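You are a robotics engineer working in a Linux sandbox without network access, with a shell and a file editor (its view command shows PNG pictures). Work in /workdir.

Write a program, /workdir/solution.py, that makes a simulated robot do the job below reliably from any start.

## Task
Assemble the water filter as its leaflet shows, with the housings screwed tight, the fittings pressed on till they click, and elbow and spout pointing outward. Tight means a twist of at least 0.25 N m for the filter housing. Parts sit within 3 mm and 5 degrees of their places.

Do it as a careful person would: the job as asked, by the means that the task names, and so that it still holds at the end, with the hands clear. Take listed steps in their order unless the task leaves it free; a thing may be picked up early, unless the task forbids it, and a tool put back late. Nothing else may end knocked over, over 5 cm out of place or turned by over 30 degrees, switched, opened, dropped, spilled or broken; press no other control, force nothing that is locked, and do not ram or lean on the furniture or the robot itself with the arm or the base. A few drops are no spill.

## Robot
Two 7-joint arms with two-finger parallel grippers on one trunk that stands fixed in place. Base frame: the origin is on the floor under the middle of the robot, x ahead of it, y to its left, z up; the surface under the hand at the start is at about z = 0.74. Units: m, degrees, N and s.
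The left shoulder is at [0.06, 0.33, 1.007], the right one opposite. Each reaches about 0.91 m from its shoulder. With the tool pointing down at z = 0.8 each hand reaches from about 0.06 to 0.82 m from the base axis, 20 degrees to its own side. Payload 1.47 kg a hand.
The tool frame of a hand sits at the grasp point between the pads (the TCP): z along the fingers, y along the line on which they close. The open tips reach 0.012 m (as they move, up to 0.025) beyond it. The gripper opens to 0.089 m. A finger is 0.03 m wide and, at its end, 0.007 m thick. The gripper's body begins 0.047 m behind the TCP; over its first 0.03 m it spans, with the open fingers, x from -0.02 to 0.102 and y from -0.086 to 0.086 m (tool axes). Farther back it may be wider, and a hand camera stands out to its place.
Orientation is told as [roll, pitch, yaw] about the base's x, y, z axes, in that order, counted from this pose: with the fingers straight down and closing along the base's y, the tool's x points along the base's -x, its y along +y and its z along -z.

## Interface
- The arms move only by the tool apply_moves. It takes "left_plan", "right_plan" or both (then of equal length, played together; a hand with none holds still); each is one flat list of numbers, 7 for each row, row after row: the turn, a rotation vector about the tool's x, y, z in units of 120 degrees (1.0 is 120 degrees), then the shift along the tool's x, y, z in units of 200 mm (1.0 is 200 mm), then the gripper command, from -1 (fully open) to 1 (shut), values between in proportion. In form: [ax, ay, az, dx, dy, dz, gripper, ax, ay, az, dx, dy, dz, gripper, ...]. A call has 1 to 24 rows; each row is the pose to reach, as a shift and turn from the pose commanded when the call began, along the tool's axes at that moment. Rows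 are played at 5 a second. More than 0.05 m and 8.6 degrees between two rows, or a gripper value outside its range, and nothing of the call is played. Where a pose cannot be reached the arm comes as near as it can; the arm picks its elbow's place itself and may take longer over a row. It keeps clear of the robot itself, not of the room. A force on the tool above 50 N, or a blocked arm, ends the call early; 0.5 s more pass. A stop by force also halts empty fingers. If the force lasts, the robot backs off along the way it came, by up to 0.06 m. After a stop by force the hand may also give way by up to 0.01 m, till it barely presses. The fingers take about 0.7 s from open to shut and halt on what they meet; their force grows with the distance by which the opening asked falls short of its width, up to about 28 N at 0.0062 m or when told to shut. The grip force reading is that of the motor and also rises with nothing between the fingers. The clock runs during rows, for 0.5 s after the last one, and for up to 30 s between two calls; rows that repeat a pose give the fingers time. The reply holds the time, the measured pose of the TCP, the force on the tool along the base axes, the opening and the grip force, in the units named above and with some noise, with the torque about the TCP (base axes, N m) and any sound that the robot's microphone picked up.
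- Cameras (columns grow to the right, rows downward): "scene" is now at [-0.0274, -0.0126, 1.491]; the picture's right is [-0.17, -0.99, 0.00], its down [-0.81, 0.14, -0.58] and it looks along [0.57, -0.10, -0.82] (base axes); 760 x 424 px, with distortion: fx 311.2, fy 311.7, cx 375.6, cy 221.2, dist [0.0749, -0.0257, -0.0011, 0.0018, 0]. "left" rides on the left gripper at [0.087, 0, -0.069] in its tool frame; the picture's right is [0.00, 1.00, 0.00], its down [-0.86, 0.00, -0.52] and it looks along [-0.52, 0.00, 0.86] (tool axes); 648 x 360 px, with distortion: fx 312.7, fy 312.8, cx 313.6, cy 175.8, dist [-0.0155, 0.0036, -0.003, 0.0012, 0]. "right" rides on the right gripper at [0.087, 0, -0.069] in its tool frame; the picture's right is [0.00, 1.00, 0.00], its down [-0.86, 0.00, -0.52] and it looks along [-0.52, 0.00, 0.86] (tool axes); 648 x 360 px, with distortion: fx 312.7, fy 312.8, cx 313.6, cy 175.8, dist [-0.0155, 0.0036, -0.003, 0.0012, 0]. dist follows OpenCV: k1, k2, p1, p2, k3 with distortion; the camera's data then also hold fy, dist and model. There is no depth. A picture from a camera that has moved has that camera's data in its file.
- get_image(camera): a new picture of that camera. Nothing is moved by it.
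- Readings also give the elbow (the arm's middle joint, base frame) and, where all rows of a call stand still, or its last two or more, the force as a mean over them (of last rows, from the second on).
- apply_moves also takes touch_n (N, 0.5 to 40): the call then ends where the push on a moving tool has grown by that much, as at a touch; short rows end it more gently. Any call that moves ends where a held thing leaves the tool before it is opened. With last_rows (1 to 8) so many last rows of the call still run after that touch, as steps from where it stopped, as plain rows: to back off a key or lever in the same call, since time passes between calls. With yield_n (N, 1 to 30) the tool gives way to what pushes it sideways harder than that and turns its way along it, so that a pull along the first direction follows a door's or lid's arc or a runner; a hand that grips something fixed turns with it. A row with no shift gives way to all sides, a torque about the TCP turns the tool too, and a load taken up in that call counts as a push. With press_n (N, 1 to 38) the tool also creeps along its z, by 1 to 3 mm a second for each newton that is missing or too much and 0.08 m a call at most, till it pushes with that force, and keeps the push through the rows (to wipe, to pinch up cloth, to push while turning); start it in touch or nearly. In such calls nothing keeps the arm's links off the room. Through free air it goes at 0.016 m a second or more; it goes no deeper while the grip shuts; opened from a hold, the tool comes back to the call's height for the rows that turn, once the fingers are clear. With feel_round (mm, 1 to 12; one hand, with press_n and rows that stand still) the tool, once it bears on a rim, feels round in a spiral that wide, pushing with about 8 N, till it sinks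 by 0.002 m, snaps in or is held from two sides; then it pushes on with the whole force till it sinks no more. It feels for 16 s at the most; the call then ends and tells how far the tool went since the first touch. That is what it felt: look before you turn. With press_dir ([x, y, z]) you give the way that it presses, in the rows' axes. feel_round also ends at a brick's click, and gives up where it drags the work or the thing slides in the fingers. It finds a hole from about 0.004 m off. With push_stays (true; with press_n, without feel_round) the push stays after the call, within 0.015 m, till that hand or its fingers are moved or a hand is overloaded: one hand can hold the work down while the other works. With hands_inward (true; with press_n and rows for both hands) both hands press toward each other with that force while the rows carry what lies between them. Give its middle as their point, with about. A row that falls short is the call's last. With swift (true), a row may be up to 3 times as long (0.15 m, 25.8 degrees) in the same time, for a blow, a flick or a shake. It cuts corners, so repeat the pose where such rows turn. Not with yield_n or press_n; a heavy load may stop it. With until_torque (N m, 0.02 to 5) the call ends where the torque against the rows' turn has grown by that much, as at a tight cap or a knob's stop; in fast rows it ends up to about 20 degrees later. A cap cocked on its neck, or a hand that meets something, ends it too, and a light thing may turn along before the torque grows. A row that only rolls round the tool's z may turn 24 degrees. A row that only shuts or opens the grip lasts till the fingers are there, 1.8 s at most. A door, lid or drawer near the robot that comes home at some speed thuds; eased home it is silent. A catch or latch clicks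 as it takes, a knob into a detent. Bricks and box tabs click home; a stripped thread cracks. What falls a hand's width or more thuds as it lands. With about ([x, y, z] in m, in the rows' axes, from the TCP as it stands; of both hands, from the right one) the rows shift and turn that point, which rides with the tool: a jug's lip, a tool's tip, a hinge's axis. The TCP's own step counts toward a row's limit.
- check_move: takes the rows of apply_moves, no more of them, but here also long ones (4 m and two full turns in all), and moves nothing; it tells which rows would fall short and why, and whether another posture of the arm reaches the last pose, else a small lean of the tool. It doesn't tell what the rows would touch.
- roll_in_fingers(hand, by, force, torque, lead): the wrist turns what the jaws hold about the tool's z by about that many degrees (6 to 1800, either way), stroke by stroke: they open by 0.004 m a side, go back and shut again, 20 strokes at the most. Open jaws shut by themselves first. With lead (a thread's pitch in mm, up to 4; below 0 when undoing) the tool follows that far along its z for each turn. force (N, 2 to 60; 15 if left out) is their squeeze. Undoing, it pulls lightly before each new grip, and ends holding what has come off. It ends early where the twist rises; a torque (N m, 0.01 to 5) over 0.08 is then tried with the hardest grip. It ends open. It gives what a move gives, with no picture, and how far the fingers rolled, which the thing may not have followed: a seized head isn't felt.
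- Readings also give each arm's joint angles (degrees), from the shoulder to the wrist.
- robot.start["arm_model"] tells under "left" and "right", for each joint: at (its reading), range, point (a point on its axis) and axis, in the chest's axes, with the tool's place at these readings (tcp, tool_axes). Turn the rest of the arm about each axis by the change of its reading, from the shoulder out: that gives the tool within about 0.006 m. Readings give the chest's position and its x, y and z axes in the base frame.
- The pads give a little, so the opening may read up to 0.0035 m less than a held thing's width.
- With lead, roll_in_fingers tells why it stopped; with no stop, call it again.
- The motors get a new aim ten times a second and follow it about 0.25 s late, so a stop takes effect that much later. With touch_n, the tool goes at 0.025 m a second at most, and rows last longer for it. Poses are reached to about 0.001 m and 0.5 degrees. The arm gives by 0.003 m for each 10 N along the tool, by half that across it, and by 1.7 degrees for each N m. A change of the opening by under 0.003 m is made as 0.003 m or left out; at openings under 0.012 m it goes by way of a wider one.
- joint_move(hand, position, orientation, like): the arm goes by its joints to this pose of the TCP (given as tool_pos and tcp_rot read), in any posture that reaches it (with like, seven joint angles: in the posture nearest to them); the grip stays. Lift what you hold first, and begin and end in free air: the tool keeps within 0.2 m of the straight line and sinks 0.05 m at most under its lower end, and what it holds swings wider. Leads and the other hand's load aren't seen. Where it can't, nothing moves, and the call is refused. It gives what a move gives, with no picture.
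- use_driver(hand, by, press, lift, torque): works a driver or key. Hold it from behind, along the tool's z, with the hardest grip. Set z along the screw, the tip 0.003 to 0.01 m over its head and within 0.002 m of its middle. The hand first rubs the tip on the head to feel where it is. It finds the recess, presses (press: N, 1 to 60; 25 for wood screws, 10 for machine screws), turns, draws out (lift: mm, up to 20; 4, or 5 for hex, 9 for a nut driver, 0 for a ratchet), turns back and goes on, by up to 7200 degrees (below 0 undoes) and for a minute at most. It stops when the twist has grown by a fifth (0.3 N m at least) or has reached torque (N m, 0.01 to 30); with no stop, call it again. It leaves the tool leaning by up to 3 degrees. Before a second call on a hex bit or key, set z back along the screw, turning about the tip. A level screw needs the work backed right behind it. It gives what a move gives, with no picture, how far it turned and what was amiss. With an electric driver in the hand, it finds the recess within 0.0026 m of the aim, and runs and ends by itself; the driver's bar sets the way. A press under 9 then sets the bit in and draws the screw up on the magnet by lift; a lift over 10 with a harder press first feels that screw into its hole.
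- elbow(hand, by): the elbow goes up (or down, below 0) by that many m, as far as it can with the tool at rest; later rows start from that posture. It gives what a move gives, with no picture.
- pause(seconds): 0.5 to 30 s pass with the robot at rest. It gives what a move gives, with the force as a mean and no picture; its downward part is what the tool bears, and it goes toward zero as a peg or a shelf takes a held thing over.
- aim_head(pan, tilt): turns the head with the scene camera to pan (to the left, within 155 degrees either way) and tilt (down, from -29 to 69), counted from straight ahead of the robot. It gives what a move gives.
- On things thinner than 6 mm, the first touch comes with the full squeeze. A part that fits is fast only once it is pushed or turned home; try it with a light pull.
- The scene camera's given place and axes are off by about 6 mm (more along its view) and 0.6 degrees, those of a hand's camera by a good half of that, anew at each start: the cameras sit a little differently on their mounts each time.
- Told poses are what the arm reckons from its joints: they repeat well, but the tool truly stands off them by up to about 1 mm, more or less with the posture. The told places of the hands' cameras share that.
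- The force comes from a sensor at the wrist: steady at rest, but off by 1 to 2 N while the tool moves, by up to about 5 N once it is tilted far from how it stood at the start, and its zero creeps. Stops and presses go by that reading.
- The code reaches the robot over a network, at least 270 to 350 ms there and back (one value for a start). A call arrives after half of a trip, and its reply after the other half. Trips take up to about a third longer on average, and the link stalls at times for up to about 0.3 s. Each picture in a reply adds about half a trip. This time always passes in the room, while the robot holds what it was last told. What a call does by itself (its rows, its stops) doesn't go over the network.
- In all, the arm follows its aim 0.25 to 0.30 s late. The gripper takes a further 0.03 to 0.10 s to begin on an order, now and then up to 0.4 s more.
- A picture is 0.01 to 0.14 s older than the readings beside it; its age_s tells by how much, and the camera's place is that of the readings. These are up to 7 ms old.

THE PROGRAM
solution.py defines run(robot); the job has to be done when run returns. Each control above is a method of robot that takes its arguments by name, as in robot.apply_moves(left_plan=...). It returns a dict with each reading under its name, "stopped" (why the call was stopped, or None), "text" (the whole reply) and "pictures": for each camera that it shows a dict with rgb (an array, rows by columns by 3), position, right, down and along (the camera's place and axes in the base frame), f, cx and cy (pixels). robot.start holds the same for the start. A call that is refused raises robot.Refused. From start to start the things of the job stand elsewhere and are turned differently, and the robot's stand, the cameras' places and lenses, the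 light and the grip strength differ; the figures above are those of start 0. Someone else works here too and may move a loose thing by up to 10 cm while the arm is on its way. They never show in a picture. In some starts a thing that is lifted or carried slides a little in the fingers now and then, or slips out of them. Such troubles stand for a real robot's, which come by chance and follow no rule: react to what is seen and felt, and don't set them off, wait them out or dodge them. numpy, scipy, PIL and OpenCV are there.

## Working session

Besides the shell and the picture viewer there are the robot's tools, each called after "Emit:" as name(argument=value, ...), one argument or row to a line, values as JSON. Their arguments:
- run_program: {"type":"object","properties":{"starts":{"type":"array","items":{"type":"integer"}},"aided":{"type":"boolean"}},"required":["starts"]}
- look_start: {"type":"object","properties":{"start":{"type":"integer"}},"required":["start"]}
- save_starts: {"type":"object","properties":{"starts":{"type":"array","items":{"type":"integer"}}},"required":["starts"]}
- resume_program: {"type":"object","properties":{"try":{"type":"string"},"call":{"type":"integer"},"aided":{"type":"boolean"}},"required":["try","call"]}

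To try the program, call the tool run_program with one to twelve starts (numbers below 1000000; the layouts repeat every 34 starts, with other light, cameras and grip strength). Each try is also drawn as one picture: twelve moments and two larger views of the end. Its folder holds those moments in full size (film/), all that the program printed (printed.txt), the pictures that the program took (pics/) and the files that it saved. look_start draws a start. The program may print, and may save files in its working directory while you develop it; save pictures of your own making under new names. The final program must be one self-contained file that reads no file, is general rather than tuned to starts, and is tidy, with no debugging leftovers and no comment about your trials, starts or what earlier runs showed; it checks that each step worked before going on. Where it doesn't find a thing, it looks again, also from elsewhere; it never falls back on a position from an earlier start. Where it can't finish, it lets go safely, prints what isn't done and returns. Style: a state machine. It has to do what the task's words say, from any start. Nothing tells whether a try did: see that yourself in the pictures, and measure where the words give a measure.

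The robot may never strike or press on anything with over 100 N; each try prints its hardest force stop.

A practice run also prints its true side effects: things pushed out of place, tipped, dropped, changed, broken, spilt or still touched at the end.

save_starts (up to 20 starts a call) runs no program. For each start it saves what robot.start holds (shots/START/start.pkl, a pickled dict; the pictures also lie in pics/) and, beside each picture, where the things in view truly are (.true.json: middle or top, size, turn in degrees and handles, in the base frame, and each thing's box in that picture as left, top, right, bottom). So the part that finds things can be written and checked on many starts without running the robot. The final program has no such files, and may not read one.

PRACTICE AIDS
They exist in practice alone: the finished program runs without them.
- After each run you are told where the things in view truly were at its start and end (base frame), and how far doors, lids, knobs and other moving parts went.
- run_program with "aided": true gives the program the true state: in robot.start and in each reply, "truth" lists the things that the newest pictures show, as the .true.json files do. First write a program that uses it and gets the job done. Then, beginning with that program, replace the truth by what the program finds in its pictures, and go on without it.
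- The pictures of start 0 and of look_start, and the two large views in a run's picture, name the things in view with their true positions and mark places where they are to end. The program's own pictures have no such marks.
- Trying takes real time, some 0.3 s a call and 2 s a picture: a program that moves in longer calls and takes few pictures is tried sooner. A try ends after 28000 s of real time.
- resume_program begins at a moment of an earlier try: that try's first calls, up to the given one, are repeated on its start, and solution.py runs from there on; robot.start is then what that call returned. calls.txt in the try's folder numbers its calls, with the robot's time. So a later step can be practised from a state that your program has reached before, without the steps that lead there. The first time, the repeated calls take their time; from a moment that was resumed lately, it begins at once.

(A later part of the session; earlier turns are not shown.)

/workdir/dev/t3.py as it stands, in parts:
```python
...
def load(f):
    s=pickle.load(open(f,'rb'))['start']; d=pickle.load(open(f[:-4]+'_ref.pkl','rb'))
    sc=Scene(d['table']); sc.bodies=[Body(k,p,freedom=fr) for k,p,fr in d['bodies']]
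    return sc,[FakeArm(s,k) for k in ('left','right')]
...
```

```bash
cd /workdir && cat src/60_grasps* src/65_planner*; cat dev/load.py dev/t3.py dev/t1.py
```

```text
# --------------------------------------------------------------------------------------------
# Ways to hold each part, and the places where the parts belong
# --------------------------------------------------------------------------------------------

# A hold is a line on the part between the pads.  `headings` are the turns about the part's axis
# at which the pads fit it; a round part has just one, since it can be taken from any side.
Hold = namedtuple("Hold", "start end width headings cost")
Grasp = namedtuple("Grasp", "tool width opening cost")  # the tool's pose in the frame of the part

CARTRIDGE_HOLDS = [Hold((0, 0, 0), (0, 0, 100), 37.6, (0,), 0)]
HOLDS = {
    "sediment": CARTRIDGE_HOLDS, "carbon": CARTRIDGE_HOLDS, "resin": CARTRIDGE_HOLDS,
    "plug": [Hold((0, 0, 16.2), (0, 0, 30), 15.5, (0,), 0), Hold((0, 0, 11), (0, 0, 17), 35.4, (0,), 2)],
    "housing": [Hold((0, 0, 95), (0, 0, 116), 56, (0,), 0), Hold((0, 0, 15), (0, 0, 93), 52, (0,), 1)],
    "gauge": [Hold((0, 0, 21), (0, 0, 34), 34, (0,), 0)],
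    "knob": [Hold((0, 0, 0), (0, 0, 24), 27.5, (0,), 0)],
    "elbow": [Hold((0, 0, 0), (0, 0, 32), 20, (0, 180), 0), Hold((12, 0, 16), (12, 0, 30), 44, (90, 270), 0.5)],
    "spout": [Hold((0, 0, 112), (6, 0, 156), 12, (0, 180), 0), Hold((0, 0, 35), (0, 0, 125), 12, (0, 90, 180, 270), 1.5)],
}

# A step of the leaflet: the part, its pose on the base, and the heights above that pose at which
# the hand stops to look on the way down.
Step = namedtuple("Step", "stage kind seat stops")
STEPS = [
    *[Step(2, "ring", shift(*at, BASE_TOP), (45, 27)) for at in COLLARS],
    *[Step(3, kind, shift(*at, BASE_TOP), (50, 32)) for kind, at in zip(("sediment", "carbon", "resin"), COLLARS)],
    *[Step(4, "plug", shift(*at, BASE_TOP + 88), (36, 18)) for at in COLLARS],
    *[Step(5, "housing", shift(*at, BASE_TOP + 11), (125, 20)) for at in COLLARS],
    *[Step(6, kind, shift(*STUDS[kind], BASE_TOP), (38, 20)) for kind in ("gauge", "knob")],
    Step(7, "elbow", shift(*STUDS["elbow"], BASE_TOP) @ turn(Z, 180), (38, 20)),
    Step(7, "spout", shift(*STUDS["spout"], BASE_TOP), (38, 20)),
]
FITTINGS = tuple(STUDS)
RING_RELEASE = 21.0  # the inner finger meets the collar here, and the ring drops the rest of the way
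THREAD_DEPTH, THREAD_PITCH = 6.0, 2.0


def ring_grasps():
    """The soft ring is taken by its wall, from either face, so that it stays round."""
    tool = shift(y=23.2, z=1 + tip_depth(9)) @ TOOL_DOWN
    return [Grasp(face @ tool @ turn(Z, roll), 9, opening, cost)
            for face in (np.eye(4), shift(z=5.4) @ turn(X, 180)) for roll in (0, 180) for opening, cost in ((22, 0), (17, 1))]


@functools.cache
def grasps_of(kind):
    """All grasps that put enough of a hold between the pads and leave the rest of the part free."""
    if kind == "ring":
        return ring_grasps()
    body, found = Body(kind, np.eye(4)), []
    points = np.vstack([skin(solid, 3) for solid in body.solids])
    for hold in HOLDS[kind]:
        length, tip = int(norm(np.subtract(hold.end, hold.start))), tip_depth(hold.width)
        line = np.linspace(hold.start, hold.end, length + 1)
        anchors = line[[length // 2]] if length < 25 else line[np.linspace(8, length - 8, 1 + length // 16).astype(int)]
        for anchor, side, lean, across, depth in itertools.product(anchors, hold.headings, range(-165, 181, 15),
                                                                   (0, -8, 8), (4, 7, 11, 17)):
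            tool = frame(origin=anchor) @ turn(Z, side) @ turn(Y, lean) @ TOOL_DOWN @ shift(-across, 0, depth - tip)
            x, _, z = moved(inverse(tool), line).T
            contact = np.count_nonzero((np.abs(x) < 13.5) & (z < tip - 1.5) & (z > tip - 34))
            x, y, z = moved(inverse(tool), points).T
            fouled = np.any((np.abs(x) < 16.5) & (z < tip + 1.5) & (np.abs(y) > hold.width / 2 + 0.6))
            if contact > 5 and not fouled and body.ball_gaps(placed_balls(tool, palm_balls(hold.width + 6)), 1).min() > 0:
                cost = hold.cost + 14 / min(contact, 26) + abs(across) / 16 + 1.5 / depth
                found += [Grasp(tool, hold.width, hold.width + 20, cost), Grasp(tool, hold.width, hold.width + 10, cost + 1)]
    return found


def seat_spins(kind):
    """The turns about its axis in which a part may go to its place."""
    spins = turn(Z, np.zeros(1) if kind in SIDED else np.arange(0, 360, 15))
    if kind in TWO_ENDED:
        return np.concatenate([spins, spins @ shift(z=2 * Body(kind, np.eye(4)).middle[2]) @ turn(X, 180)])
    return spins


def load_balls(kind, tool):
    """A held part as balls in the frame of the tool that holds it."""
    points = np.vstack([skin(solid, 12) for solid in SHAPES[kind]])
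    return balls(moved(inverse(tool), points), 2)


# --------------------------------------------------------------------------------------------
# Planning for one arm
# --------------------------------------------------------------------------------------------

HOVER, LIFT = 60.0, 45.0
TRUNK = Body("trunk", np.eye(4), [slab(240, 480, 0, 1600, "black")])
MARGINS = {"base": 0.7, "ring board": 0.3, "spout board": 0.3, "leaflet": 10, "spout": 4, "trunk": 10}

Move = namedtuple("Move", "cost tool joints")
Plan = namedtuple("Plan", "cost grasp pick place")
Strokes = namedtuple("Strokes", "cost tool joints angle")
NO_MOVE = Move(np.inf, None, None)


def backed(tools, distance):
    return tools @ shift(z=-distance)


def lean_cost(tools):
    return (angle_between(tools[..., :3, 2], -Z) / 40) ** 2


class Planner:
    """Rates and chooses moves of one arm while everything else stands still."""

    def __init__(self, scene, arm, other, ignore=()):
        self.chain, self.joints, self.table = arm.chain, arm.joints, scene.table
        self.bodies = [TRUNK, *scene.without(*ignore)]
        self.other = np.vstack([other.chain.link_balls(other.joints)[0], placed_balls(other.pose, balls(grid([0, 60], [0], [-20, -100, -180]), 80))])

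    def gaps(self, spheres, far=20.0, ignore=()):
        """For each row of balls, its gap to each obstacle beyond that obstacle's margin."""
        gaps = [(spheres[..., 2] - spheres[..., 3]).min(1) - TABLE - 0.3,
                (spheres[..., 1] - spheres[..., 3]).min(1) - self.table[0, 1] - 10]
        if len(spheres) == 0:
            return np.zeros((0, 2))
        low, high = (spheres[..., :3] - spheres[..., 3:]).min((0, 1)), (spheres[..., :3] + spheres[..., 3:]).max((0, 1))
        for body in self.bodies:
            margin, extent = MARGINS.get(body.kind, 2.0), np.abs(body.pose[:3, :3]) @ body.half
            if body not in ignore and (np.abs(body.centre - (low + high) / 2) < (high - low) / 2 + extent + far + margin).all():
                gaps.append(body.ball_gaps(spheres, far + margin).min(1) - margin)
        return np.minimum(np.transpose(gaps), far)

    def link_gaps(self, joints, far=20.0):
        """The least gap of the arm's links and hand from the room and from the other arm."""
        links = self.chain.link_balls(joints)
        hand = placed_balls(self.chain.forward(joints)[0], balls(grid([0, 60], [0], [-20, -100, -180]), 80))
        own = np.concatenate([links, hand], 1)[:, :, None]
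        apart = (norm(own[..., :3] - self.other[:, :3]) - own[..., 3] - self.other[:, 3]).min((1, 2))
        return np.minimum(self.gaps(links[:, 4:], far).min(1), apart) - 10

    def rate(self, stations, ignore=()):
        """The cost of each of many moves, and the joint angles at which it begins.  A move is a
        list of stations, each with stacks of tool poses and of openings.  The costs tell of
        strained joints and of narrow gaps, and are infinite where a move cannot be made."""
        first, cost = self.chain.solve(stations[0][0])
        joints, crowding = first.copy(), np.zeros(len(cost))
        for tools, _ in stations[1:]:
            live = np.flatnonzero(np.isfinite(cost))
            if len(live):
                joints[live], miss = self.chain.descend(tools[live], joints[live], 5)
                cost[live] = np.maximum(cost[live], self.chain.strain(joints[live], miss))
        for tools, openings in stations[::-1]:
            live = np.flatnonzero(np.isfinite(cost + crowding))
            if len(live):
                hands = np.array([hand_balls(opening) for opening in np.broadcast_to(openings, len(cost))[live]])
                gaps = self.gaps(placed_balls(tools[live], hands), 12, ignore)
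                crowding[live] = np.maximum(crowding[live], np.where(gaps.min(1) > 0, np.sum((1 - gaps / 12) ** 4, 1) * 2, np.inf))
        live = np.flatnonzero(np.isfinite(cost + crowding))
        if len(live):
            cost[live] += np.where(np.minimum(self.link_gaps(first[live]), self.link_gaps(joints[live])) > 0, 0, np.inf)
        return cost + crowding, first

    def travel_cost(self, joints, start):
        return np.abs(joints - start).max(-1) / 400

    def rate_picks(self, body, tools, widths, openings):
        cost, joints = self.rate([(backed(tools, HOVER), openings), (backed(tools, 35), openings), (backed(tools, 15), openings),
                                  (raised(tools, LIFT), widths), (raised(tools, 20), widths), (tools, widths), (tools, openings)], [body])
        return cost + self.travel_cost(joints, self.joints), joints

    def rate_places(self, tools, width, height):
        """Lowering from a height, letting go and drawing back."""
        loose = width + 9
        cost, joints = self.rate([*[(raised(tools, height * share), width) for share in (1, 0.66, 0.33)],
                                  *[(backed(tools, distance), loose) for distance in (HOVER, 30, 12, 0)], (tools, width)])
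        return cost + lean_cost(tools), joints

    def best_place(self, grasp, goals, height, most_lean, start):
        """The best way to set a held part at one of some poses."""
        tools = goals @ grasp.tool
        tools = tools[angle_between(tools[:, :3, 2], -Z) < most_lean]
        if len(tools) == 0:
            return NO_MOVE
        cost, joints = self.rate_places(tools, grasp.width, height)
        cost = cost + self.travel_cost(joints, start)
        return Move(cost.min(), tools[cost.argmin()], joints[cost.argmin()])

    def is_covered(self, body):
        """Whether lifting a part would push another one."""
        points = moved(raised(body.pose, np.array([6, 15, 30])), body.skin)
        return any(other.gap(points).min() < -2.5 for other in self.bodies if other is not body and other.kind in HOLDS)

    def best_plan(self, body, goals, height, most_lean=100, barred=()):
        """The best grasp with which a part can be picked up and set at one of some poses."""
        grasps, best = grasps_of(body.kind), Plan(np.inf, None, None, None)
        pose, spins = body.pose, np.eye(4)[None]
        if body.kind not in SIDED:
            upward = np.degrees(np.arctan2(pose[2, 1], pose[2, 0]))
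            spins = turn(Z, upward + np.arange(0, 360, 15))
        local = np.array([grasp.tool for grasp in grasps])
        tools = (pose @ spins)[None] @ local[:, None]
        leans = np.degrees(np.arccos(np.clip(-(local[:, :3, 2] @ goals[:, 2, :3].T).min(1), -1, 1)))
        hope = np.array([grasp.cost for grasp in grasps])[:, None] + lean_cost(tools) + (tools[..., 2, 1] / 0.3) ** 2
        bound = hope + np.where(leans < most_lean, (leans / 40) ** 2, np.inf)[:, None]
        bound[(tools[..., 2, 2] > -0.4) | (np.abs(tools[..., 2, 1]) > 0.55)] = np.inf
        for tool in barred:
            bound += 3 * ((norm(tools[..., :3, 3] - tool[:3, 3]) < 12) & (np.sum(tools[..., :3, :3] * tool[:3, :3], (-1, -2)) > 2.8))
        queue, places = np.argsort(bound, None)[:np.isfinite(bound).sum()], {}
        for batch in np.array_split(queue, 1 + len(queue) // 200):
            numbers, sides = np.unravel_index(batch, bound.shape)
            if len(batch) == 0 or bound[numbers[0], sides[0]] + 0.7 > best.cost:
                break
            widths, openings = np.array([grasps[number][1:3] for number in numbers]).T
            costs, joints = self.rate_picks(body, tools[numbers, sides], widths, openings)
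            for i in np.argsort(costs + bound[numbers, sides]):
                number, side = numbers[i], sides[i]
                if costs[i] + bound[number, side] + 0.2 >= best.cost:
                    break
                key = id(grasps[number].tool)
                if key not in places:
                    places[key] = self.best_place(grasps[number], goals, height, most_lean, joints[i])
                total = costs[i] + bound[number, side] - (leans[number] / 40) ** 2 + places[key].cost
                if total < best.cost:
                    best = Plan(total, grasps[number], Move(costs[i], tools[number, side], joints[i]), places[key])
        return best

    def best_strokes(self, housing):
        """The grasp on a housing's band that allows the longest, easiest turns."""
        best, headings = Strokes(np.inf, None, None, 0), -np.arange(0, 540, 7.5)
        for lean in (0, 12, -12, 24, -24, 36, -36):
            if abs(lean) / 8 + 1 > best.cost:
                break
            tools = housing.pose @ shift(z=105.5) @ turn(Z, headings) @ turn(Y, lean) @ TOOL_DOWN @ shift(z=14 - tip_depth(56))
            cost, joints = self.rate([(tools, 68), (raised(tools, -THREAD_DEPTH), 68), (raised(tools, -THREAD_DEPTH), 56)], [housing])
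            entry, _ = self.rate([(backed(tools, distance), 68) for distance in (40, 20, 0)], [housing])
            smooth = (np.abs(np.diff(joints, axis=0)).max(1) < 20) & (np.abs(joints[1:, 6]) < 140) & (np.abs(joints[:-1, 6]) < 140)
            for first, steps in itertools.product(range(48), (4, 6, 8, 12, 16, 20, 24)):
                total = abs(lean) / 8 + 24 / steps + cost[first:first + steps + 1].max() + 0.2 * entry[first]
                if smooth[first:first + steps].all() and total < best.cost:
                    best = Strokes(total, tools[first], joints[first], 7.5 * steps)
        return best

    def best_view(self, target, distance, earlier):
        """The best place from which to look at a point, away from the eyes of earlier views."""
        poses = grid(np.arange(0, 360, 15), (12, 24, 36, 48))
        tools = looking_at(target, distance, *poses.T)
        cost, joints = self.rate([(tools, FULL_OPENING), (raised(tools, -30), FULL_OPENING)])
        eyes = point_of(tools, CAMERA_IN_TOOL[:3, 3])
        for body in self.bodies:
            cost = cost + 2 * body.hides(target + 12 * Z, eyes) * (body.gap((target + 12 * Z)[None]) > 0)
        for eye in earlier:
            cost = cost + 6 * np.maximum(0, 1 - angle_between(eyes - target, eye - target) / 45)
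        cost = cost + 3 * self.travel_cost(joints, self.joints) + lean_cost(tools)
        return Move(cost.min(), tools[cost.argmin()], joints[cost.argmin()])

    def route(self, goal, spheres, room):
        """Postures through which the arm can go to a goal in straight lines of its joints, with
        the given balls in its tool frame and, except near the ends, this much room around them."""
        def free(joints):
            tools = self.chain.forward(joints)[0]
            return np.minimum(self.gaps(placed_balls(tools, spheres), room).min(1), self.link_gaps(joints, room)), tools

        def needed(tools):
            away = norm(tools[:, None, :3, 3] - ends[:, :3, 3])
            return np.minimum((end_gaps - 1.5 + 0.2 * np.maximum(away - 25, 0) - np.clip(away / 10, 0, 0.3 * np.maximum(end_gaps, 0))).min(1), room - 0.1)

        def passable(a, b):
            gaps, tools = free(np.linspace(nodes[a], nodes[b], 4 + int(np.abs(nodes[a] - nodes[b]).max() / 4)))
            places = tools[:, :3, 3]
            aside = norm(places - np.linspace(places[0], places[-1], len(places)))
            return (gaps > needed(tools)).all() and aside.max() < 160 and places[:, 2].min() > min(places[[0, -1], 2]) - 35

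        nodes = np.array([self.joints, goal])
        end_gaps, ends = free(nodes)
        seeds = np.repeat(np.linspace(self.joints, goal, 3), 15, 0)
        vias, offsets = self.chain.forward(seeds)[0], np.tile(grid((0, 70, 170), (25, 60, 110, 180, 270)), (3, 1))
        vias[:, :3, 3] += unit((self.chain.shoulder - vias[:, :3, 3]) * (1, 1, 0)) * offsets[:, :1] + Z * offsets[:, 1:]
        joints, miss = self.chain.descend(vias, seeds)
        gaps, vias = free(joints)
        usable = (miss < 1) & (gaps > needed(vias)) & (joints > self.chain.limits[:, 0] + 3).all(1) & (joints < self.chain.limits[:, 1] - 3).all(1)
        nodes, places = np.vstack([nodes, joints[usable]]), np.concatenate([ends, vias[usable]])[:, :3, 3]
        lengths = 150 + norm(places[:, None] - places) + np.abs(nodes[:, None] - nodes).max(2)
        queue, reached = [(0.0, 0.0, [0])], set()
        while queue:
            _, so_far, path = heapq.heappop(queue)
            if path[-1] not in reached and (len(path) == 1 or passable(*path[-2:])):
                if path[-1] == 1:
                    return nodes[path[1:]]
                reached.add(path[-1])
                for node in set(range(len(nodes))) - reached:
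                    length = so_far + lengths[path[-1], node]
                    heapq.heappush(queue, (length + lengths[node, 1] * (node != 1), length, path + [node]))
        return None
import glob,pickle,time,os,sys
import numpy as np
np.set_printoptions(precision=1,suppress=True,linewidth=170)
for _f in sorted(glob.glob('/workdir/src/[0-9]*.py')): exec(compile(open(_f).read(),_f,'exec'))
KIND={'filter base':'base','sealing ring':'ring','sediment cartridge':'sediment','carbon cartridge':'carbon','resin cartridge':'resin','cartridge plug':'plug','filter housing':'housing','inlet elbow':'elbow','pressure gauge':'gauge','flow knob':'knob','filter spout':'spout'}
def surveys(): return sorted(glob.glob('/workdir/runs/*/survey.pkl'),key=lambda f:int(f.split('start')[1].split('/')[0]))
def sid(f): return int(f.split('start')[1].split('/')[0])
def load_survey(f,cal=True):
    d=pickle.load(open(f,'rb')); s=d['start']
    cams={k:Camera(s['pictures'][k]) for k in ('left','right')}
    views=[View(cams[k],s['pictures'][k],1000*s[k+'_grip_width']) for k in cams]
    views+=[View(cams[k],p['pictures'][k],1000*r[k+'_grip_width']) for k,r,p in d['views']]
    if cal:
        c=f[:-4]+'_cal.pkl'
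        if not os.path.exists(c): calibrate(list(cams.values()),views); pickle.dump({k:v.errors for k,v in cams.items()},open(c,'wb'))
        for k,m in pickle.load(open(c,'rb')).items(): cams[k].errors=m
    return s,cams,views
def truth_bodies(truth):
    out=[]
    for t in truth:
        k=KIND.get(t['name'])
        if not k: continue
        b=Body(k,np.eye(4)); R=turn(Z,t['yaw'])@turn(Y,t['tilt'] if t['tilt']>8 else 0)
        b.pose=frame(origin=1000*np.array(t['centre']))@R@frame(origin=-b.middle); b.t=t; out.append(b)
    return out
def save_img(imgs,cols,name='/workdir/view/a.png',scale=1):
    imgs=[cv2.resize(np.ascontiguousarray(i),None,fx=scale,fy=scale,interpolation=cv2.INTER_AREA if scale<1 else cv2.INTER_LINEAR) if scale!=1 else i for i in imgs]
    h=max(i.shape[0] for i in imgs); w=max(i.shape[1] for i in imgs); rows=-(-len(imgs)//cols); M=np.zeros((rows*h,cols*w,3),np.uint8)
    for n,i in enumerate(imgs):
        if i.ndim==2: i=np.dstack([i]*3)
        M[n//cols*h:n//cols*h+i.shape[0],n%cols*w:n%cols*w+i.shape[1]]=np.clip(i,0,255)
    cv2.imwrite(name,M[:,:,::-1])
def prep(f):
    s,cams,views=load_survey(f)
    for c in cams.values(): find_wood(c,views)
    for v in views: v.weigh_colours()
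    return s,cams,views
def draw(view,bodies,img=None,sc=1):
    img=cv2.resize(view.rgb,None,fx=sc,fy=sc,interpolation=cv2.INTER_CUBIC) if img is None else img
    for b in bodies:
        eye=point_of(inverse(b.pose),view.eye)
        P=moved(b.pose,np.vstack([outline(s,eye,3)[0] for s in b.solids]))
        keep=~b.hides(view.eye,P)&~view.fingers.hides(view.eye,P)
        for u in (view.project(P[keep])+0.5)*sc-0.5:
            if abs(u).max()<5000: cv2.circle(img,(int(round(u[0])),int(round(u[1]))),1 if sc>2 else 0,(255,0,255),-1)
    return img
def crops(views,centre,reach,bodies=(),n=6,size=160):
    c=[]
    for v in views:
        u=v.project(centre[None])[0]
        if v.shows(u,5) and not v.fingers.hides(v.eye,centre[None])[0]: c.append((norm(centre-v.eye),v,u))
    out=[]
    for d,v,u in sorted(c,key=lambda c:c[0])[:n]:
        k=size/(2.4*reach*312/d); M=np.array([[k,0,size/2-k*u[0]],[0,k,size/2-k*u[1]]])
        im=cv2.warpAffine(v.rgb,M,(size,size),flags=cv2.INTER_CUBIC)
        for b in bodies:
            eye=point_of(inverse(b.pose),v.eye); P=moved(b.pose,np.vstack([outline(s,eye,b.reach/7)[0] for s in b.solids])); P=P[~b.hides(v.eye,P)]
            for w in v.project(P)*k+M[:,2]:
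                if abs(w).max()<5000: cv2.circle(im,(int(round(w[0])),int(round(w[1]))),1,(255,0,255),-1)
        out.append(im)
    return out+[np.zeros((size,size,3),np.uint8)]*(n-len(out))
# offline feasibility on the surveyed layouts
exec(open('/workdir/dev/load.py').read())
class FakeArm:
    def __init__(s,start,side):
        s.side=side; s.chain=Chain(start,side); sg=1 if side=='left' else -1
        s.pose=shift(270,sg*370,1130)@turn(Z,sg*-70)@TOOL_DOWN; s.joints=s.chain.solve(s.pose[None])[0][0]
def load(f):
    s=pickle.load(open(f,'rb'))['start']; d=pickle.load(open(f[:-4]+'_ref.pkl','rb'))
    sc=Scene(d['table']); sc.bodies=[Body(k,p,freedom=fr) for k,p,fr in d['bodies']]
    return sc,[FakeArm(s,k) for k in ('left','right')]
if __name__=='__main__' and sys.argv[0].endswith('t3.py'):
  for f in surveys()[int(sys.argv[1])::2]:
    if len(sys.argv)>2 and str(sid(f)) not in sys.argv[2:]: continue
    sc,arms=load(f); out=[]; t0=time.time()
    for st in STEPS:
        t=time.time()
        seat=sc.base.pose@st.seat; best=None
        rel=RING_RELEASE if st.kind=='ring' else 0
        for b in sc.loose(st.kind):
            for a,o in (arms,arms[::-1]):
                P=Planner(sc,a,o)
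                if P.is_covered(b): continue
                p=P.best_plan(b,raised(seat,rel)@seat_spins(st.kind),st.stops[0]-rel,35 if st.kind in FITTINGS else 100)
                if best is None or p.cost<best[0].cost: best=(p,b,a)
        p,b,a=best
        txt=st.kind[:4]+':'
        txt+='%s%.1f/%d/%d'%(a.side[0],p.cost,180-tilt(p.pick.tool),180-tilt(p.place.tool)) if np.isfinite(p.cost) else 'XXX'
        b.pose=seat; sc.mounted[b]=st.seat
        if st.kind=='housing':
            s=min((Planner(sc,a,o).best_strokes(b) for a,o in (arms,arms[::-1])),key=lambda s:s.cost)
            txt+='[%.1f/%d/%d]'%(s.cost,180-tilt(s.tool),s.angle) if s.angle else '[XXX]'
        out.append(txt+('(%.0fs)'%(time.time()-t) if time.time()-t>4 else ''))
    print(sid(f),' '.join(out),'%.0fs'%(time.time()-t0),flush=True)
exec(open('/workdir/dev/ref.py').read())
def test(f):
    t0=time.time(); s,cams,views=prep(f); scene=Scene(find_table(views))
    T=[Body(k,p) for k,p,fr in pickle.load(open(f[:-4]+'_ref.pkl','rb'))['bodies']]
    def err(b):
        x=min([x for x in T if x.kind==b.kind or x.kind[-5:]==b.kind[-5:]=='board'],key=lambda x:norm(x.pose[:3,3]-b.pose[:3,3]) if b.kind in FURNISHINGS else norm(x.centre-b.centre))
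        a=angle_between(x.pose[:3,2],b.pose[:3,2])
        if b.kind in TWO_ENDED: a=min(a,180-a)
        if b.kind in SIDED: a=norm(rotation_vector(x.pose@inverse(b.pose)))
        return norm(x.pose[:3,3]-b.pose[:3,3]) if b.kind in FURNISHINGS else norm(x.centre-b.centre),a
    conv=convincing
    def spy(o):
        print('S',sid(f),o.body.kind.replace(' ','_'),int(conv(o)),'%.2f %.2f %.2f'%o[:3],'%.1f %.1f'%err(o.body)); return conv(o)
    globals()['convincing']=spy
    scene.take_stock(views,[*FURNISHINGS,*TWO_ENDED])
    refine_mounts(list(cams.values()),views,[b for b in scene.bodies if b.kind!='leaflet'])
    scene.take_stock(views)
    globals()['convincing']=conv
    if scene.missing(): print('M',sid(f),scene.missing(),scene.hints)
    print('T',sid(f),time.time()-t0,flush=True)
    pickle.dump(dict(table=scene.table,errors={k:c.errors for k,c in cams.items()},bodies=[(b.kind,b.pose,b.freedom) for b in scene.bodies]),open(f[:-4]+'_found.pkl','wb'))
for f in surveys()[int(sys.argv[1])::2]:
    if len(sys.argv)<3 or str(sid(f)) in sys.argv[2:]: test(f)
```

```bash
cd /workdir; cat dev/lib0.py dev/lib1.py dev/lib2.py dev/survey_prog.py dev/mk.sh; ls runs | tail -40; ls start0 start0/pics; ls shots | head -50
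```

```text
import numpy as np, cv2, pickle, time
from scipy.spatial.transform import Rotation as Rot
R0=np.diag([-1.,1.,-1.])
def rpy(r,p,y): return Rot.from_euler('xyz',[r,p,y],degrees=True).as_matrix()@R0
def to_rpy(R): return Rot.from_matrix(R@R0).as_euler('xyz',degrees=True)
class Arm:
    def __init__(s,robot,side):
        s.robot=robot; s.side=side; s.g=-1.; s.take(robot.start); s.sync()
    def take(s,r):
        s.r=r; s.pm=np.array(r[s.side+'_tool_pos']); s.Rm=rpy(*r[s.side+'_tcp_rot'])
        s.F=np.array(r[s.side+'_contact_force']); s.T=np.array(r[s.side+'_wrist_torque']); s.w=r[s.side+'_grip_width']; s.q=np.array(r[s.side+'_joint angles'])
    def sync(s): s.p=s.pm.copy(); s.R=s.Rm.copy()
    def go(s,p=None,R=None,g=None,step=0.04,astep=8,hold=0,**kw):
        p=s.p if p is None else np.array(p,float); R=s.R if R is None else R
        if g is not None: s.g=g
        rv=Rot.from_matrix(s.R.T@R).as_rotvec(); d=p-s.p
        n=max(1,int(np.ceil(np.linalg.norm(d)/step)),int(np.ceil(np.degrees(np.linalg.norm(rv))/astep)))
        poses=[(s.p+d*k/n,s.R@Rot.from_rotvec(rv*k/n).as_matrix()) for k in range(1,n+1)]
        poses+=[poses[-1]]*hold
        while poses:
            ch,poses=poses[:24],poses[24:]
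            rows=[]
            for pp,RR in ch:
                rows+=list(np.degrees(Rot.from_matrix(s.R.T@RR).as_rotvec())/120)+list(s.R.T@(pp-s.p)/0.2)+[s.g]
            r=s.robot.apply_moves(**{s.side+'_plan':[float(x) for x in rows]},**kw)
            s.take(r); s.p,s.R=ch[-1]
            if r['stopped']: s.sync(); break
        return r
    def w2g(s,w): return 1-2*w/0.089
    def pic(s):
        return s.robot.get_image(camera=s.side)['pictures'][s.side]
CAMP=np.array([0.087,0,-0.069]); CAMA=np.array([-0.517,0,0.856])
def look_pose(target,dist,az,el):
    """camera looks at target from azimuth az (direction of view), el degrees from vertical"""
    R=rpy(0,-(el-31.13),az)
    c=np.array(target)-dist*(R@CAMA)
    return c-R@CAMP,R
class Log:
    """wraps the robot, keeps every reply for offline study"""
    def __init__(s,robot): s.robot=robot; s.start=robot.start; s.Refused=robot.Refused; s.log=[('start',{},robot.start)]
    def __getattr__(s,n):
        f=getattr(s.robot,n)
        def g(**kw):
            r=f(**kw); s.log.append((n,kw,r)); return r
        return g
    def save(s): pickle.dump(s.log,open('log.pkl','wb'))
def best_ik(k,p,R):
    best=None
    for q1 in (0.,):
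      for q7 in (-2.5,-1.,0.5,2.):
        side=np.sign(k.pt[0,1]); az=np.arctan2(p[1]-k.pt[0,1],p[0]-k.pt[0,0])
        q,e=k.ik(p,R,[-side*az,0,0,1.8,0,1.3,q7])
        c=e*1000+abs(q[2])+0.3*abs(q[4])+5*max(0,abs(q[6])-2.9)
        if best is None or c<best[0]: best=(c,q,e)
    return best[1],best[2]
def jm(A,p,R,verbose=True):
    q,e=best_ik(A.k,np.array(p,float),R); t0=A.r['time_s']; t=time.time()
    try: r=A.robot.joint_move(hand=A.side,position=[float(x) for x in p],orientation=[float(x) for x in to_rpy(R)],like=[float(x) for x in np.degrees(q)])
    except A.robot.Refused as ex:
        print('REFUSED',ex,np.round(p,3),to_rpy(R).round(),np.degrees(q).round(),e); return None
    A.take(r); A.p=np.array(p,float); A.R=R
    if verbose: print(A.side,'jm err',((A.pm-p)*1000).round(1),np.degrees(Rot.from_matrix(A.Rm@R.T).as_rotvec()).round(2),'q',np.degrees(q).round(),'dq',(A.q-np.degrees(q)).round(),'t',r['time_s'],round(time.time()-t,1),r['stopped'])
    return r
def arms(robot):
    out=[]
    for s in ('left','right'):
        A=Arm(robot,s); A.k=Kin(robot.start,s); out.append(A)
    return out
def ext(w): return 0.012+0.055*np.cos(np.arcsin((w/2-0.009)/0.055))-0.04204
def show(A,tag,r=None):
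    r=r or A.r; s=A.side
    extra=[l for l in r['text'].split('\n') if not l.startswith(('left_','right_','chest','head','time','left joints','right joints','stops so'))]
    print(f"{tag}: t{r['time_s']} p",(A.pm*1000).round(1).tolist(),'e',((A.pm-A.p)*1000).round(1).tolist(),'r',r[s+'_tcp_rot'],'F',r.get(s+'_mean force',A.F.tolist()),'T',A.T.tolist(),'w',round(A.w*1000,1),'g',r[s+'_grasp_force'],extra or '')
def grip(A,w,hold=1):
    A.go(g=float(np.clip(A.w2g(w),-1,1)),hold=hold); show(A,f'grip{w}')
def truth(A,name):
    r=A.robot.get_image(camera=A.side); print('   truth',[(t['centre'],t['yaw'],t['tilt']) for t in r['truth'] if name in t['name']])
def show(A,tag,r=None):
    r=r or A.r; s=A.side
    extra=[l[:110] for l in r['text'].split('\n') if not l.startswith(('left_','right_','chest','head','time','left joints','right joints','stops so'))]
    print(f"{tag}: t{r['time_s']}",(A.pm*1000).round(1).tolist(),'F',np.round(r.get(s+'_mean force',A.F),1).tolist(),'Tz',A.T[2],'w',round(A.w*1000,1),'g',r[s+'_grasp_force'],extra or '')
def truth(A,name):
    r=A.robot.get_image(camera=A.side); print('   truth',[(t['centre'],t['yaw'],t['tilt']) for t in r['truth'] if name in t['name']])
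def run(robot):
    robot=Log(robot); L,Rr=arms(robot); t0=time.time()
    try: body(robot,L,Rr)
    finally: robot.save(); print(time.time()-t0)
import pickle,time
def run(robot):
    out=dict(start=robot.start,views=[])
    def pose(r,side): return frame(Rotation.from_euler('xyz',r[side+'_tcp_rot'],degrees=True).as_matrix(),1000*np.array(r[side+'_tool_pos']))@TOOL_DOWN
    ch={s:Chain(robot.start,s) for s in ('left','right')}
    def go(side,G):
        q,st=ch[side].solve(G[None]); assert np.isfinite(st[0])
        return robot.joint_move(hand=side,position=(G[:3,3]/1000).tolist(),orientation=Rotation.from_matrix((G@TOOL_DOWN)[:3,:3]).as_euler('xyz',degrees=True).tolist(),like=q[0].tolist())
    V=[((600,380,740),470,30,36),((570,370,740),440,82,33),((440,300,740),440,180,33),((590,160,740),440,-90,33),((700,90,740),440,-60,27)]
    def park(side,sg): return go(side,shift(270,sg*370,1130)@turn(Z,sg*-70)@TOOL_DOWN)
    park('right',-1)
    for side,sg in (('left',1),('right',-1)):
        for t,d,a,l in V:
            r=go(side,looking_at((t[0],t[1]*sg,t[2]),d,a*sg,l))
            p=robot.get_image(camera=side)
            out['views'].append((side,r,p))
            if r['stopped']: print(r['stopped'])
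        if side=='left': park(side,sg)
    pickle.dump(out,open('survey.pkl','wb'))
cd /workdir/dev; cat lib0.py lib1.py kin.py lib2.py "$@" > ../solution.py
002_start1
004_start0
005_start0
006_start31
007_start31
008_start31
008_start65
009_start65
010_start31
011_start31
012_start31
013_start31
014_start65
015_start34
015_start35
015_start36
015_start37
015_start38
015_start39
015_start40
015_start41
015_start42
015_start43
015_start44
015_start45
start0:
pics

start0/pics:
000_left.json
000_left.png
000_right.json
000_right.png
000_scene.json
000_scene.png
0
1
10
11
12
13
14
15
16
17
18
19
2
20
21
22
23
24
25
26
27
28
29
3
30
31
32
33
34
35
36
37
38
39
4
5
6
7
8
9
```

View /workdir/start0/pics/000_scene.png

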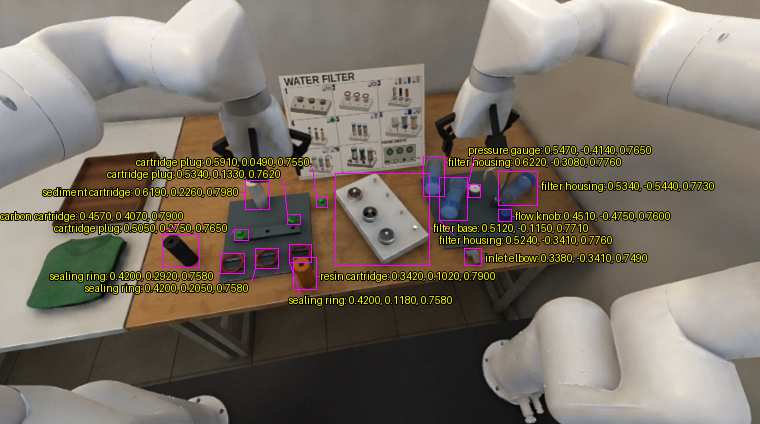

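```bash
cd /workdir && ls runs/013_start31 runs/014_start65; cat runs/013_start31/printed.txt | cut -c1-260 | head -70; cat dev/e10.py; python - <<'E'
import pickle
d=pickle.load(open('runs/015_start34/survey.pkl','rb'))
s,r,p=d['views'][0]
print(r['text']); print({k:v for k,v in p['pictures'][s].items() if k!='rgb'}); print(p.keys()); print(p['text'][:600])
E
```

```text
runs/013_start31:
calls.txt
film
film.png
log.pkl
pics
printed.txt
solution.py

runs/014_start65:
calls.txt
film
film.png
log.pkl
pics
printed.txt
solution.py
grip0.0: t15.5 [452.1, -41.6, 772.5] F [-0.1, 0.2, 0.0] Tz 0.0 w 27.6 g 28.1 
lift: t17.1 [452.0, -42.3, 807.4] F [-0.1, -0.1, -0.2] Tz 0.0 w 27.6 g 28.1 
   truth [([0.415, -0.041, 0.77], -95.0, 87)]
touch: t24.1 [521.9, -31.6, 814.2] F [-0.3, -0.3, 1.2] Tz 0.01 w 0.0 g 22.5 ['stopped in row 1 (right hand): the force on the tool changed by as much as was asked; the commanded pose now l']
bottom 0.7814677442494834
feel 781.4: t41.6 [523.0, -35.9, 814.1] F [0.6, 0.8, 7.9] Tz -0.01 w 0.0 g 23.5 ['the right tool went since the first touch: [0.0007, -0.0045, -0.0001]']
w: [0.1978, -0.2229, 1.2479]
right joints allow a turn about the tool's z of: [360.0, -60.0]
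the right tool went since the first touch: [0.0007, -0.0045, -0.0001]
chest position: [-0.0, 0.0001, 1.007]
chest axes: [[1.0, 0.0, 0.0001], [0.0, 1.0, 0.0], [-0.0001, 0.0, 1.0]]
head pan, tilt: [-9.7, 54.6]
press18 781.2: t44.2 [523.0, -35.9, 813.9] F [-2.9, -1.4, 17.5] Tz 0.01 w 0.0 g 22.6 
press24 781.2: t46.9 [523.1, -35.9, 813.9] F [-5.7, -3.3, 23.6] Tz 0.03 w 0.0 g 22.6 
press30 781.1: t49.5 [523.1, -35.9, 813.8] F [-8.5, -5.1, 29.4] Tz 0.04 w 0.0 g 22.5 
press36 781.1: t52.2 [523.2, -35.9, 813.8] F [-11.5, -7.1, 35.8] Tz 0.06 w 0.0 g 22.4 
rest: t53.6 [523.2, -35.9, 813.8] F [-12.0, -7.5, 37.1] Tz 0.06 w 0.0 g 23.0 
grip0.044: t56.1 [523.5, -37.5, 814.0] F [0.1, 0.0, 0.7] Tz -0.01 w 43.7 g 0.1 
up: t57.7 [519.8, -36.3, 852.0] F [0.1, 0.3, 0.3] Tz 0.0 w 43.7 g 0.1 
   truth [([0.406, -0.042, 0.754], -90.0, 89)]
grip0.0: t65.4 [552.6, -365.4, 881.6] F [-3.7, -0.3, 1.8] Tz -0.02 w 12.0 g 28.3 
lift: t67.0 [555.1, -365.5, 917.0] F [-0.2, 0.0, -0.6] Tz 0.0 w 12.0 g 27.4 
   truth []
touch: t81.4 [522.4, -101.9, 923.8] F [0.0, -0.3, 0.7] Tz 0.0 w 12.0 g 28.2 ['hardest press of base, trunk or arm so far: 62 N', 'stopped in row 1 (right hand): the force on the tool changed by as much as was asked; the commanded pose now l']
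bottom 0.7918
feel 778.6: t98.8 [517.4, -100.2, 910.6] F [0.3, -0.2, 7.2] Tz -0.01 w 12.0 g 28.2 ['the right tool went since the first touch: [-0.0052, 0.0014, -0.0131]', 'hardest press of base, trunk or arm so far: 62 N', 'stopped in row 4 (right hand): it sank and bears a
-0.0002, 1.0071]
chest axes: [[1.0, 0.0, 0.0], [0.0, 1.0, 0.0], [0.0, 0.0, 1.0]]
head pan, tilt: [-9.7, 54.6]
hardest press of base, trunk or arm so far: 62 N
stops so far: 2
stopped in row 4 (right hand): it sank and bears again, or is held from two sides; the commanded pose is now the measured one
press18 777.9: t101.4 [518.1, -99.1, 909.9] F [-3.4, -4.1, 15.7] Tz -0.02 w 12.0 g 27.9 ['hardest press of base, trunk or arm so far: 62 N']
press24 776.8: t104.1 [519.2, -98.6, 908.8] F [-3.4, -3.8, 22.2] Tz -0.03 w 12.0 g 28.1 ['hardest press of base, trunk or arm so far: 62 N']
press30 776.0: t106.8 [520.2, -98.2, 908.0] F [-3.1, -4.3, 28.0] Tz -0.02 w 12.0 g 28.2 ['hardest press of base, trunk or arm so far: 62 N']
press36 773.9: t109.4 [521.0, -97.4, 905.9] F [-3.2, -5.4, 34.2] Tz -0.01 w 12.0 g 27.9 ['hardest press of base, trunk or arm so far: 62 N']
rest: t110.9 [521.0, -97.4, 905.9] F [-3.3, -5.4, 36.2] Tz 0.0 w 12.0 g 27.7 ['hardest press of base, trunk or arm so far: 62 N']
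grip0.026000000000000002: t113.7 [521.3, -97.2, 909.2] F [-0.1, -0.0, 0.7] Tz -0.01 w 26.0 g 0.1 ['hardest press of base, trunk or arm so far: 62 N']
up: t115.1 [517.9, -100.5, 946.2] F [0.2, -0.1, 0.4] Tz -0.01 w 26.0 g 0.2 ['hardest press of base, trunk or arm so far: 62 N']
   truth []
grip0: t128.4 [602.6, 2.0, 803.4] F [-1.3, -2.7, 1.6] Tz 0.01 w 45.2 g 27.3 ['hardest press of base, trunk or arm so far: 62 N']
drag: t130.0 [599.2, -27.1, 803.3] F [-0.5, 9.0, 0.5] Tz -0.35 w 45.2 g 28.4 ['hardest press of base, trunk or arm so far: 62 N']
drag: t132.3 [653.2, -49.7, 801.4] F [-9.2, 7.3, 7.1] Tz -0.3 w 46.3 g 27.9 ['hardest press of base, trunk or arm so far: 62 N']
grip0.065: t134.2 [653.8, -50.2, 801.3] F [-0.3, 0.1, 0.3] Tz -0.01 w 65.3 g 0.0 ['hardest press of base, trunk or arm so far: 62 N']
112.73389029502869
def fit(A,src,dst,z,zbot,w,name,D,D2,zc):
    off=z-zbot
    A.go([*src,1.0],R=D,g=A.w2g(w+0.016),hold=1); A.go([*src,z],hold=1,step=0.03); grip(A,0.0); A.go([*src,z+0.035],step=0.01); show(A,'lift'); A.go([*src,zc]); truth(A,name)
    if D2 is not D: 
        A.go(R=Rot.from_euler('z',90,degrees=True).as_matrix()@D,astep=20); A.go(R=D2,astep=20)
    A.go([*dst,zc]); A.go([*dst,0.796+off],hold=2); A.pic()
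    A.go([*dst,0.77+off],touch_n=3); show(A,'touch'); print('bottom',A.pm[2]-off)
    r=A.go(hold=3,press_n=10,feel_round=5); show(A,'feel %.1f'%((A.pm[2]-off)*1000)); print(r['text'][-300:])
    for F in (18,24,30,36):
        r=A.go(hold=8,press_n=F); show(A,'press%d %.1f'%(F,(A.pm[2]-off)*1000))
        if 'snap' in r['text']: break
    r=A.go(hold=2); show(A,'rest')
    grip(A,w+0.016); A.sync(); A.go(A.p+[0,0,0.06],hold=1); show(A,'up'); A.sync(); truth(A,name)
def body(robot,L,Rr):
    jm(L,[0.36,0.38,1.1],rpy(0,0,0),0)
    D=rpy(0,0,-90); A=Rr
    jm(A,[0.452,-0.042,1.0],rpy(0,0,0),0)
    D0=rpy(0,0,0)
    fit(A,(0.452,-0.042),(0.522,-0.0315),0.748+ext(0.028),0.740,0.028,'knob',D0,D0,0.9)
    jm(A,[0.555,-0.365,1.0],D,0)
    fit(A,(0.555,-0.365),(0.522,-0.1015),0.882,0.750,0.010,'spout',D,rpy(0,0,90),0.96)
    p,R=look_pose([0.52,-0.1,0.82],0.25,0,75); A.go(A.p+[0,0,0.05]); jm(A,p,R,0); A.pic()
    jm(A,[0.602,0.005,0.95],D0,0); A.go(g=A.w2g(0.065)); A.go([0.602,0.005,0.803],hold=1); grip(A,0)
    A.go([0.602,-0.035,0.803],step=0.01); show(A,'drag');  A.go([0.66,-0.06,0.803],R=rpy(0,0,10),step=0.01); show(A,'drag'); grip(A,0.065); A.go(A.p+[0,0,0.15])
time_s: 7.1
left_tool_pos: [0.4405, 0.2896, 1.0592]
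left_tcp_rot: [-0.1, -4.7, 30.1]
left_contact_force: [0.2, 0.3, 0.1]
left_wrist_torque: [-0.02, 0.03, -0.01]
left_grip_width: 0.0888
left_grasp_force: 0.0
left_joint angles: [9.0, -22.0, -1.0, 124.4, -3.3, 73.7, -141.1]
left_elbow: [0.0, 0.3401, 1.2981]
right_tool_pos: [0.2701, -0.3695, 1.13]
right_tcp_rot: [-0.1, 0.1, 70.1]
right_contact_force: [0.3, 0.1, 0.0]
right_wrist_torque: [-0.01, 0.05, 0.0]
right_grip_width: 0.0888
right_grasp_force: 0.1
right_joint angles: [-12.0, -48.8, 0.8, 128.5, 0.5, 100.2, 98.5]
right_elbow: [-0.122, -0.2908, 1.24]
chest position: [-0.0, -0.0, 1.0069]
chest axes: [[1.0, 0.0002, 0.0], [-0.0002, 1.0, -0.0001], [0.0, 0.0001, 1.0]]
head pan, tilt: [-3.8, 54.8]
{'position': array([0.36  , 0.2417, 1.1209]), 'right': array([-0.5019,  0.8649, -0.0016]), 'down': array([0.6984, 0.4065, 0.5891]), 'along': array([ 0.5102,  0.2945, -0.8081]), 'f': 312.7, 'cx': 313.6, 'cy': 175.8, 'fy': 312.8, 'dist': array([-0.0155,  0.0036, -0.003 ,  0.0012,  0.    ]), 'model': 'radial', 'age_s': 0.049}
dict_keys(['stopped', 'text', 'taken', 'truth', 'pictures'])
taken
```

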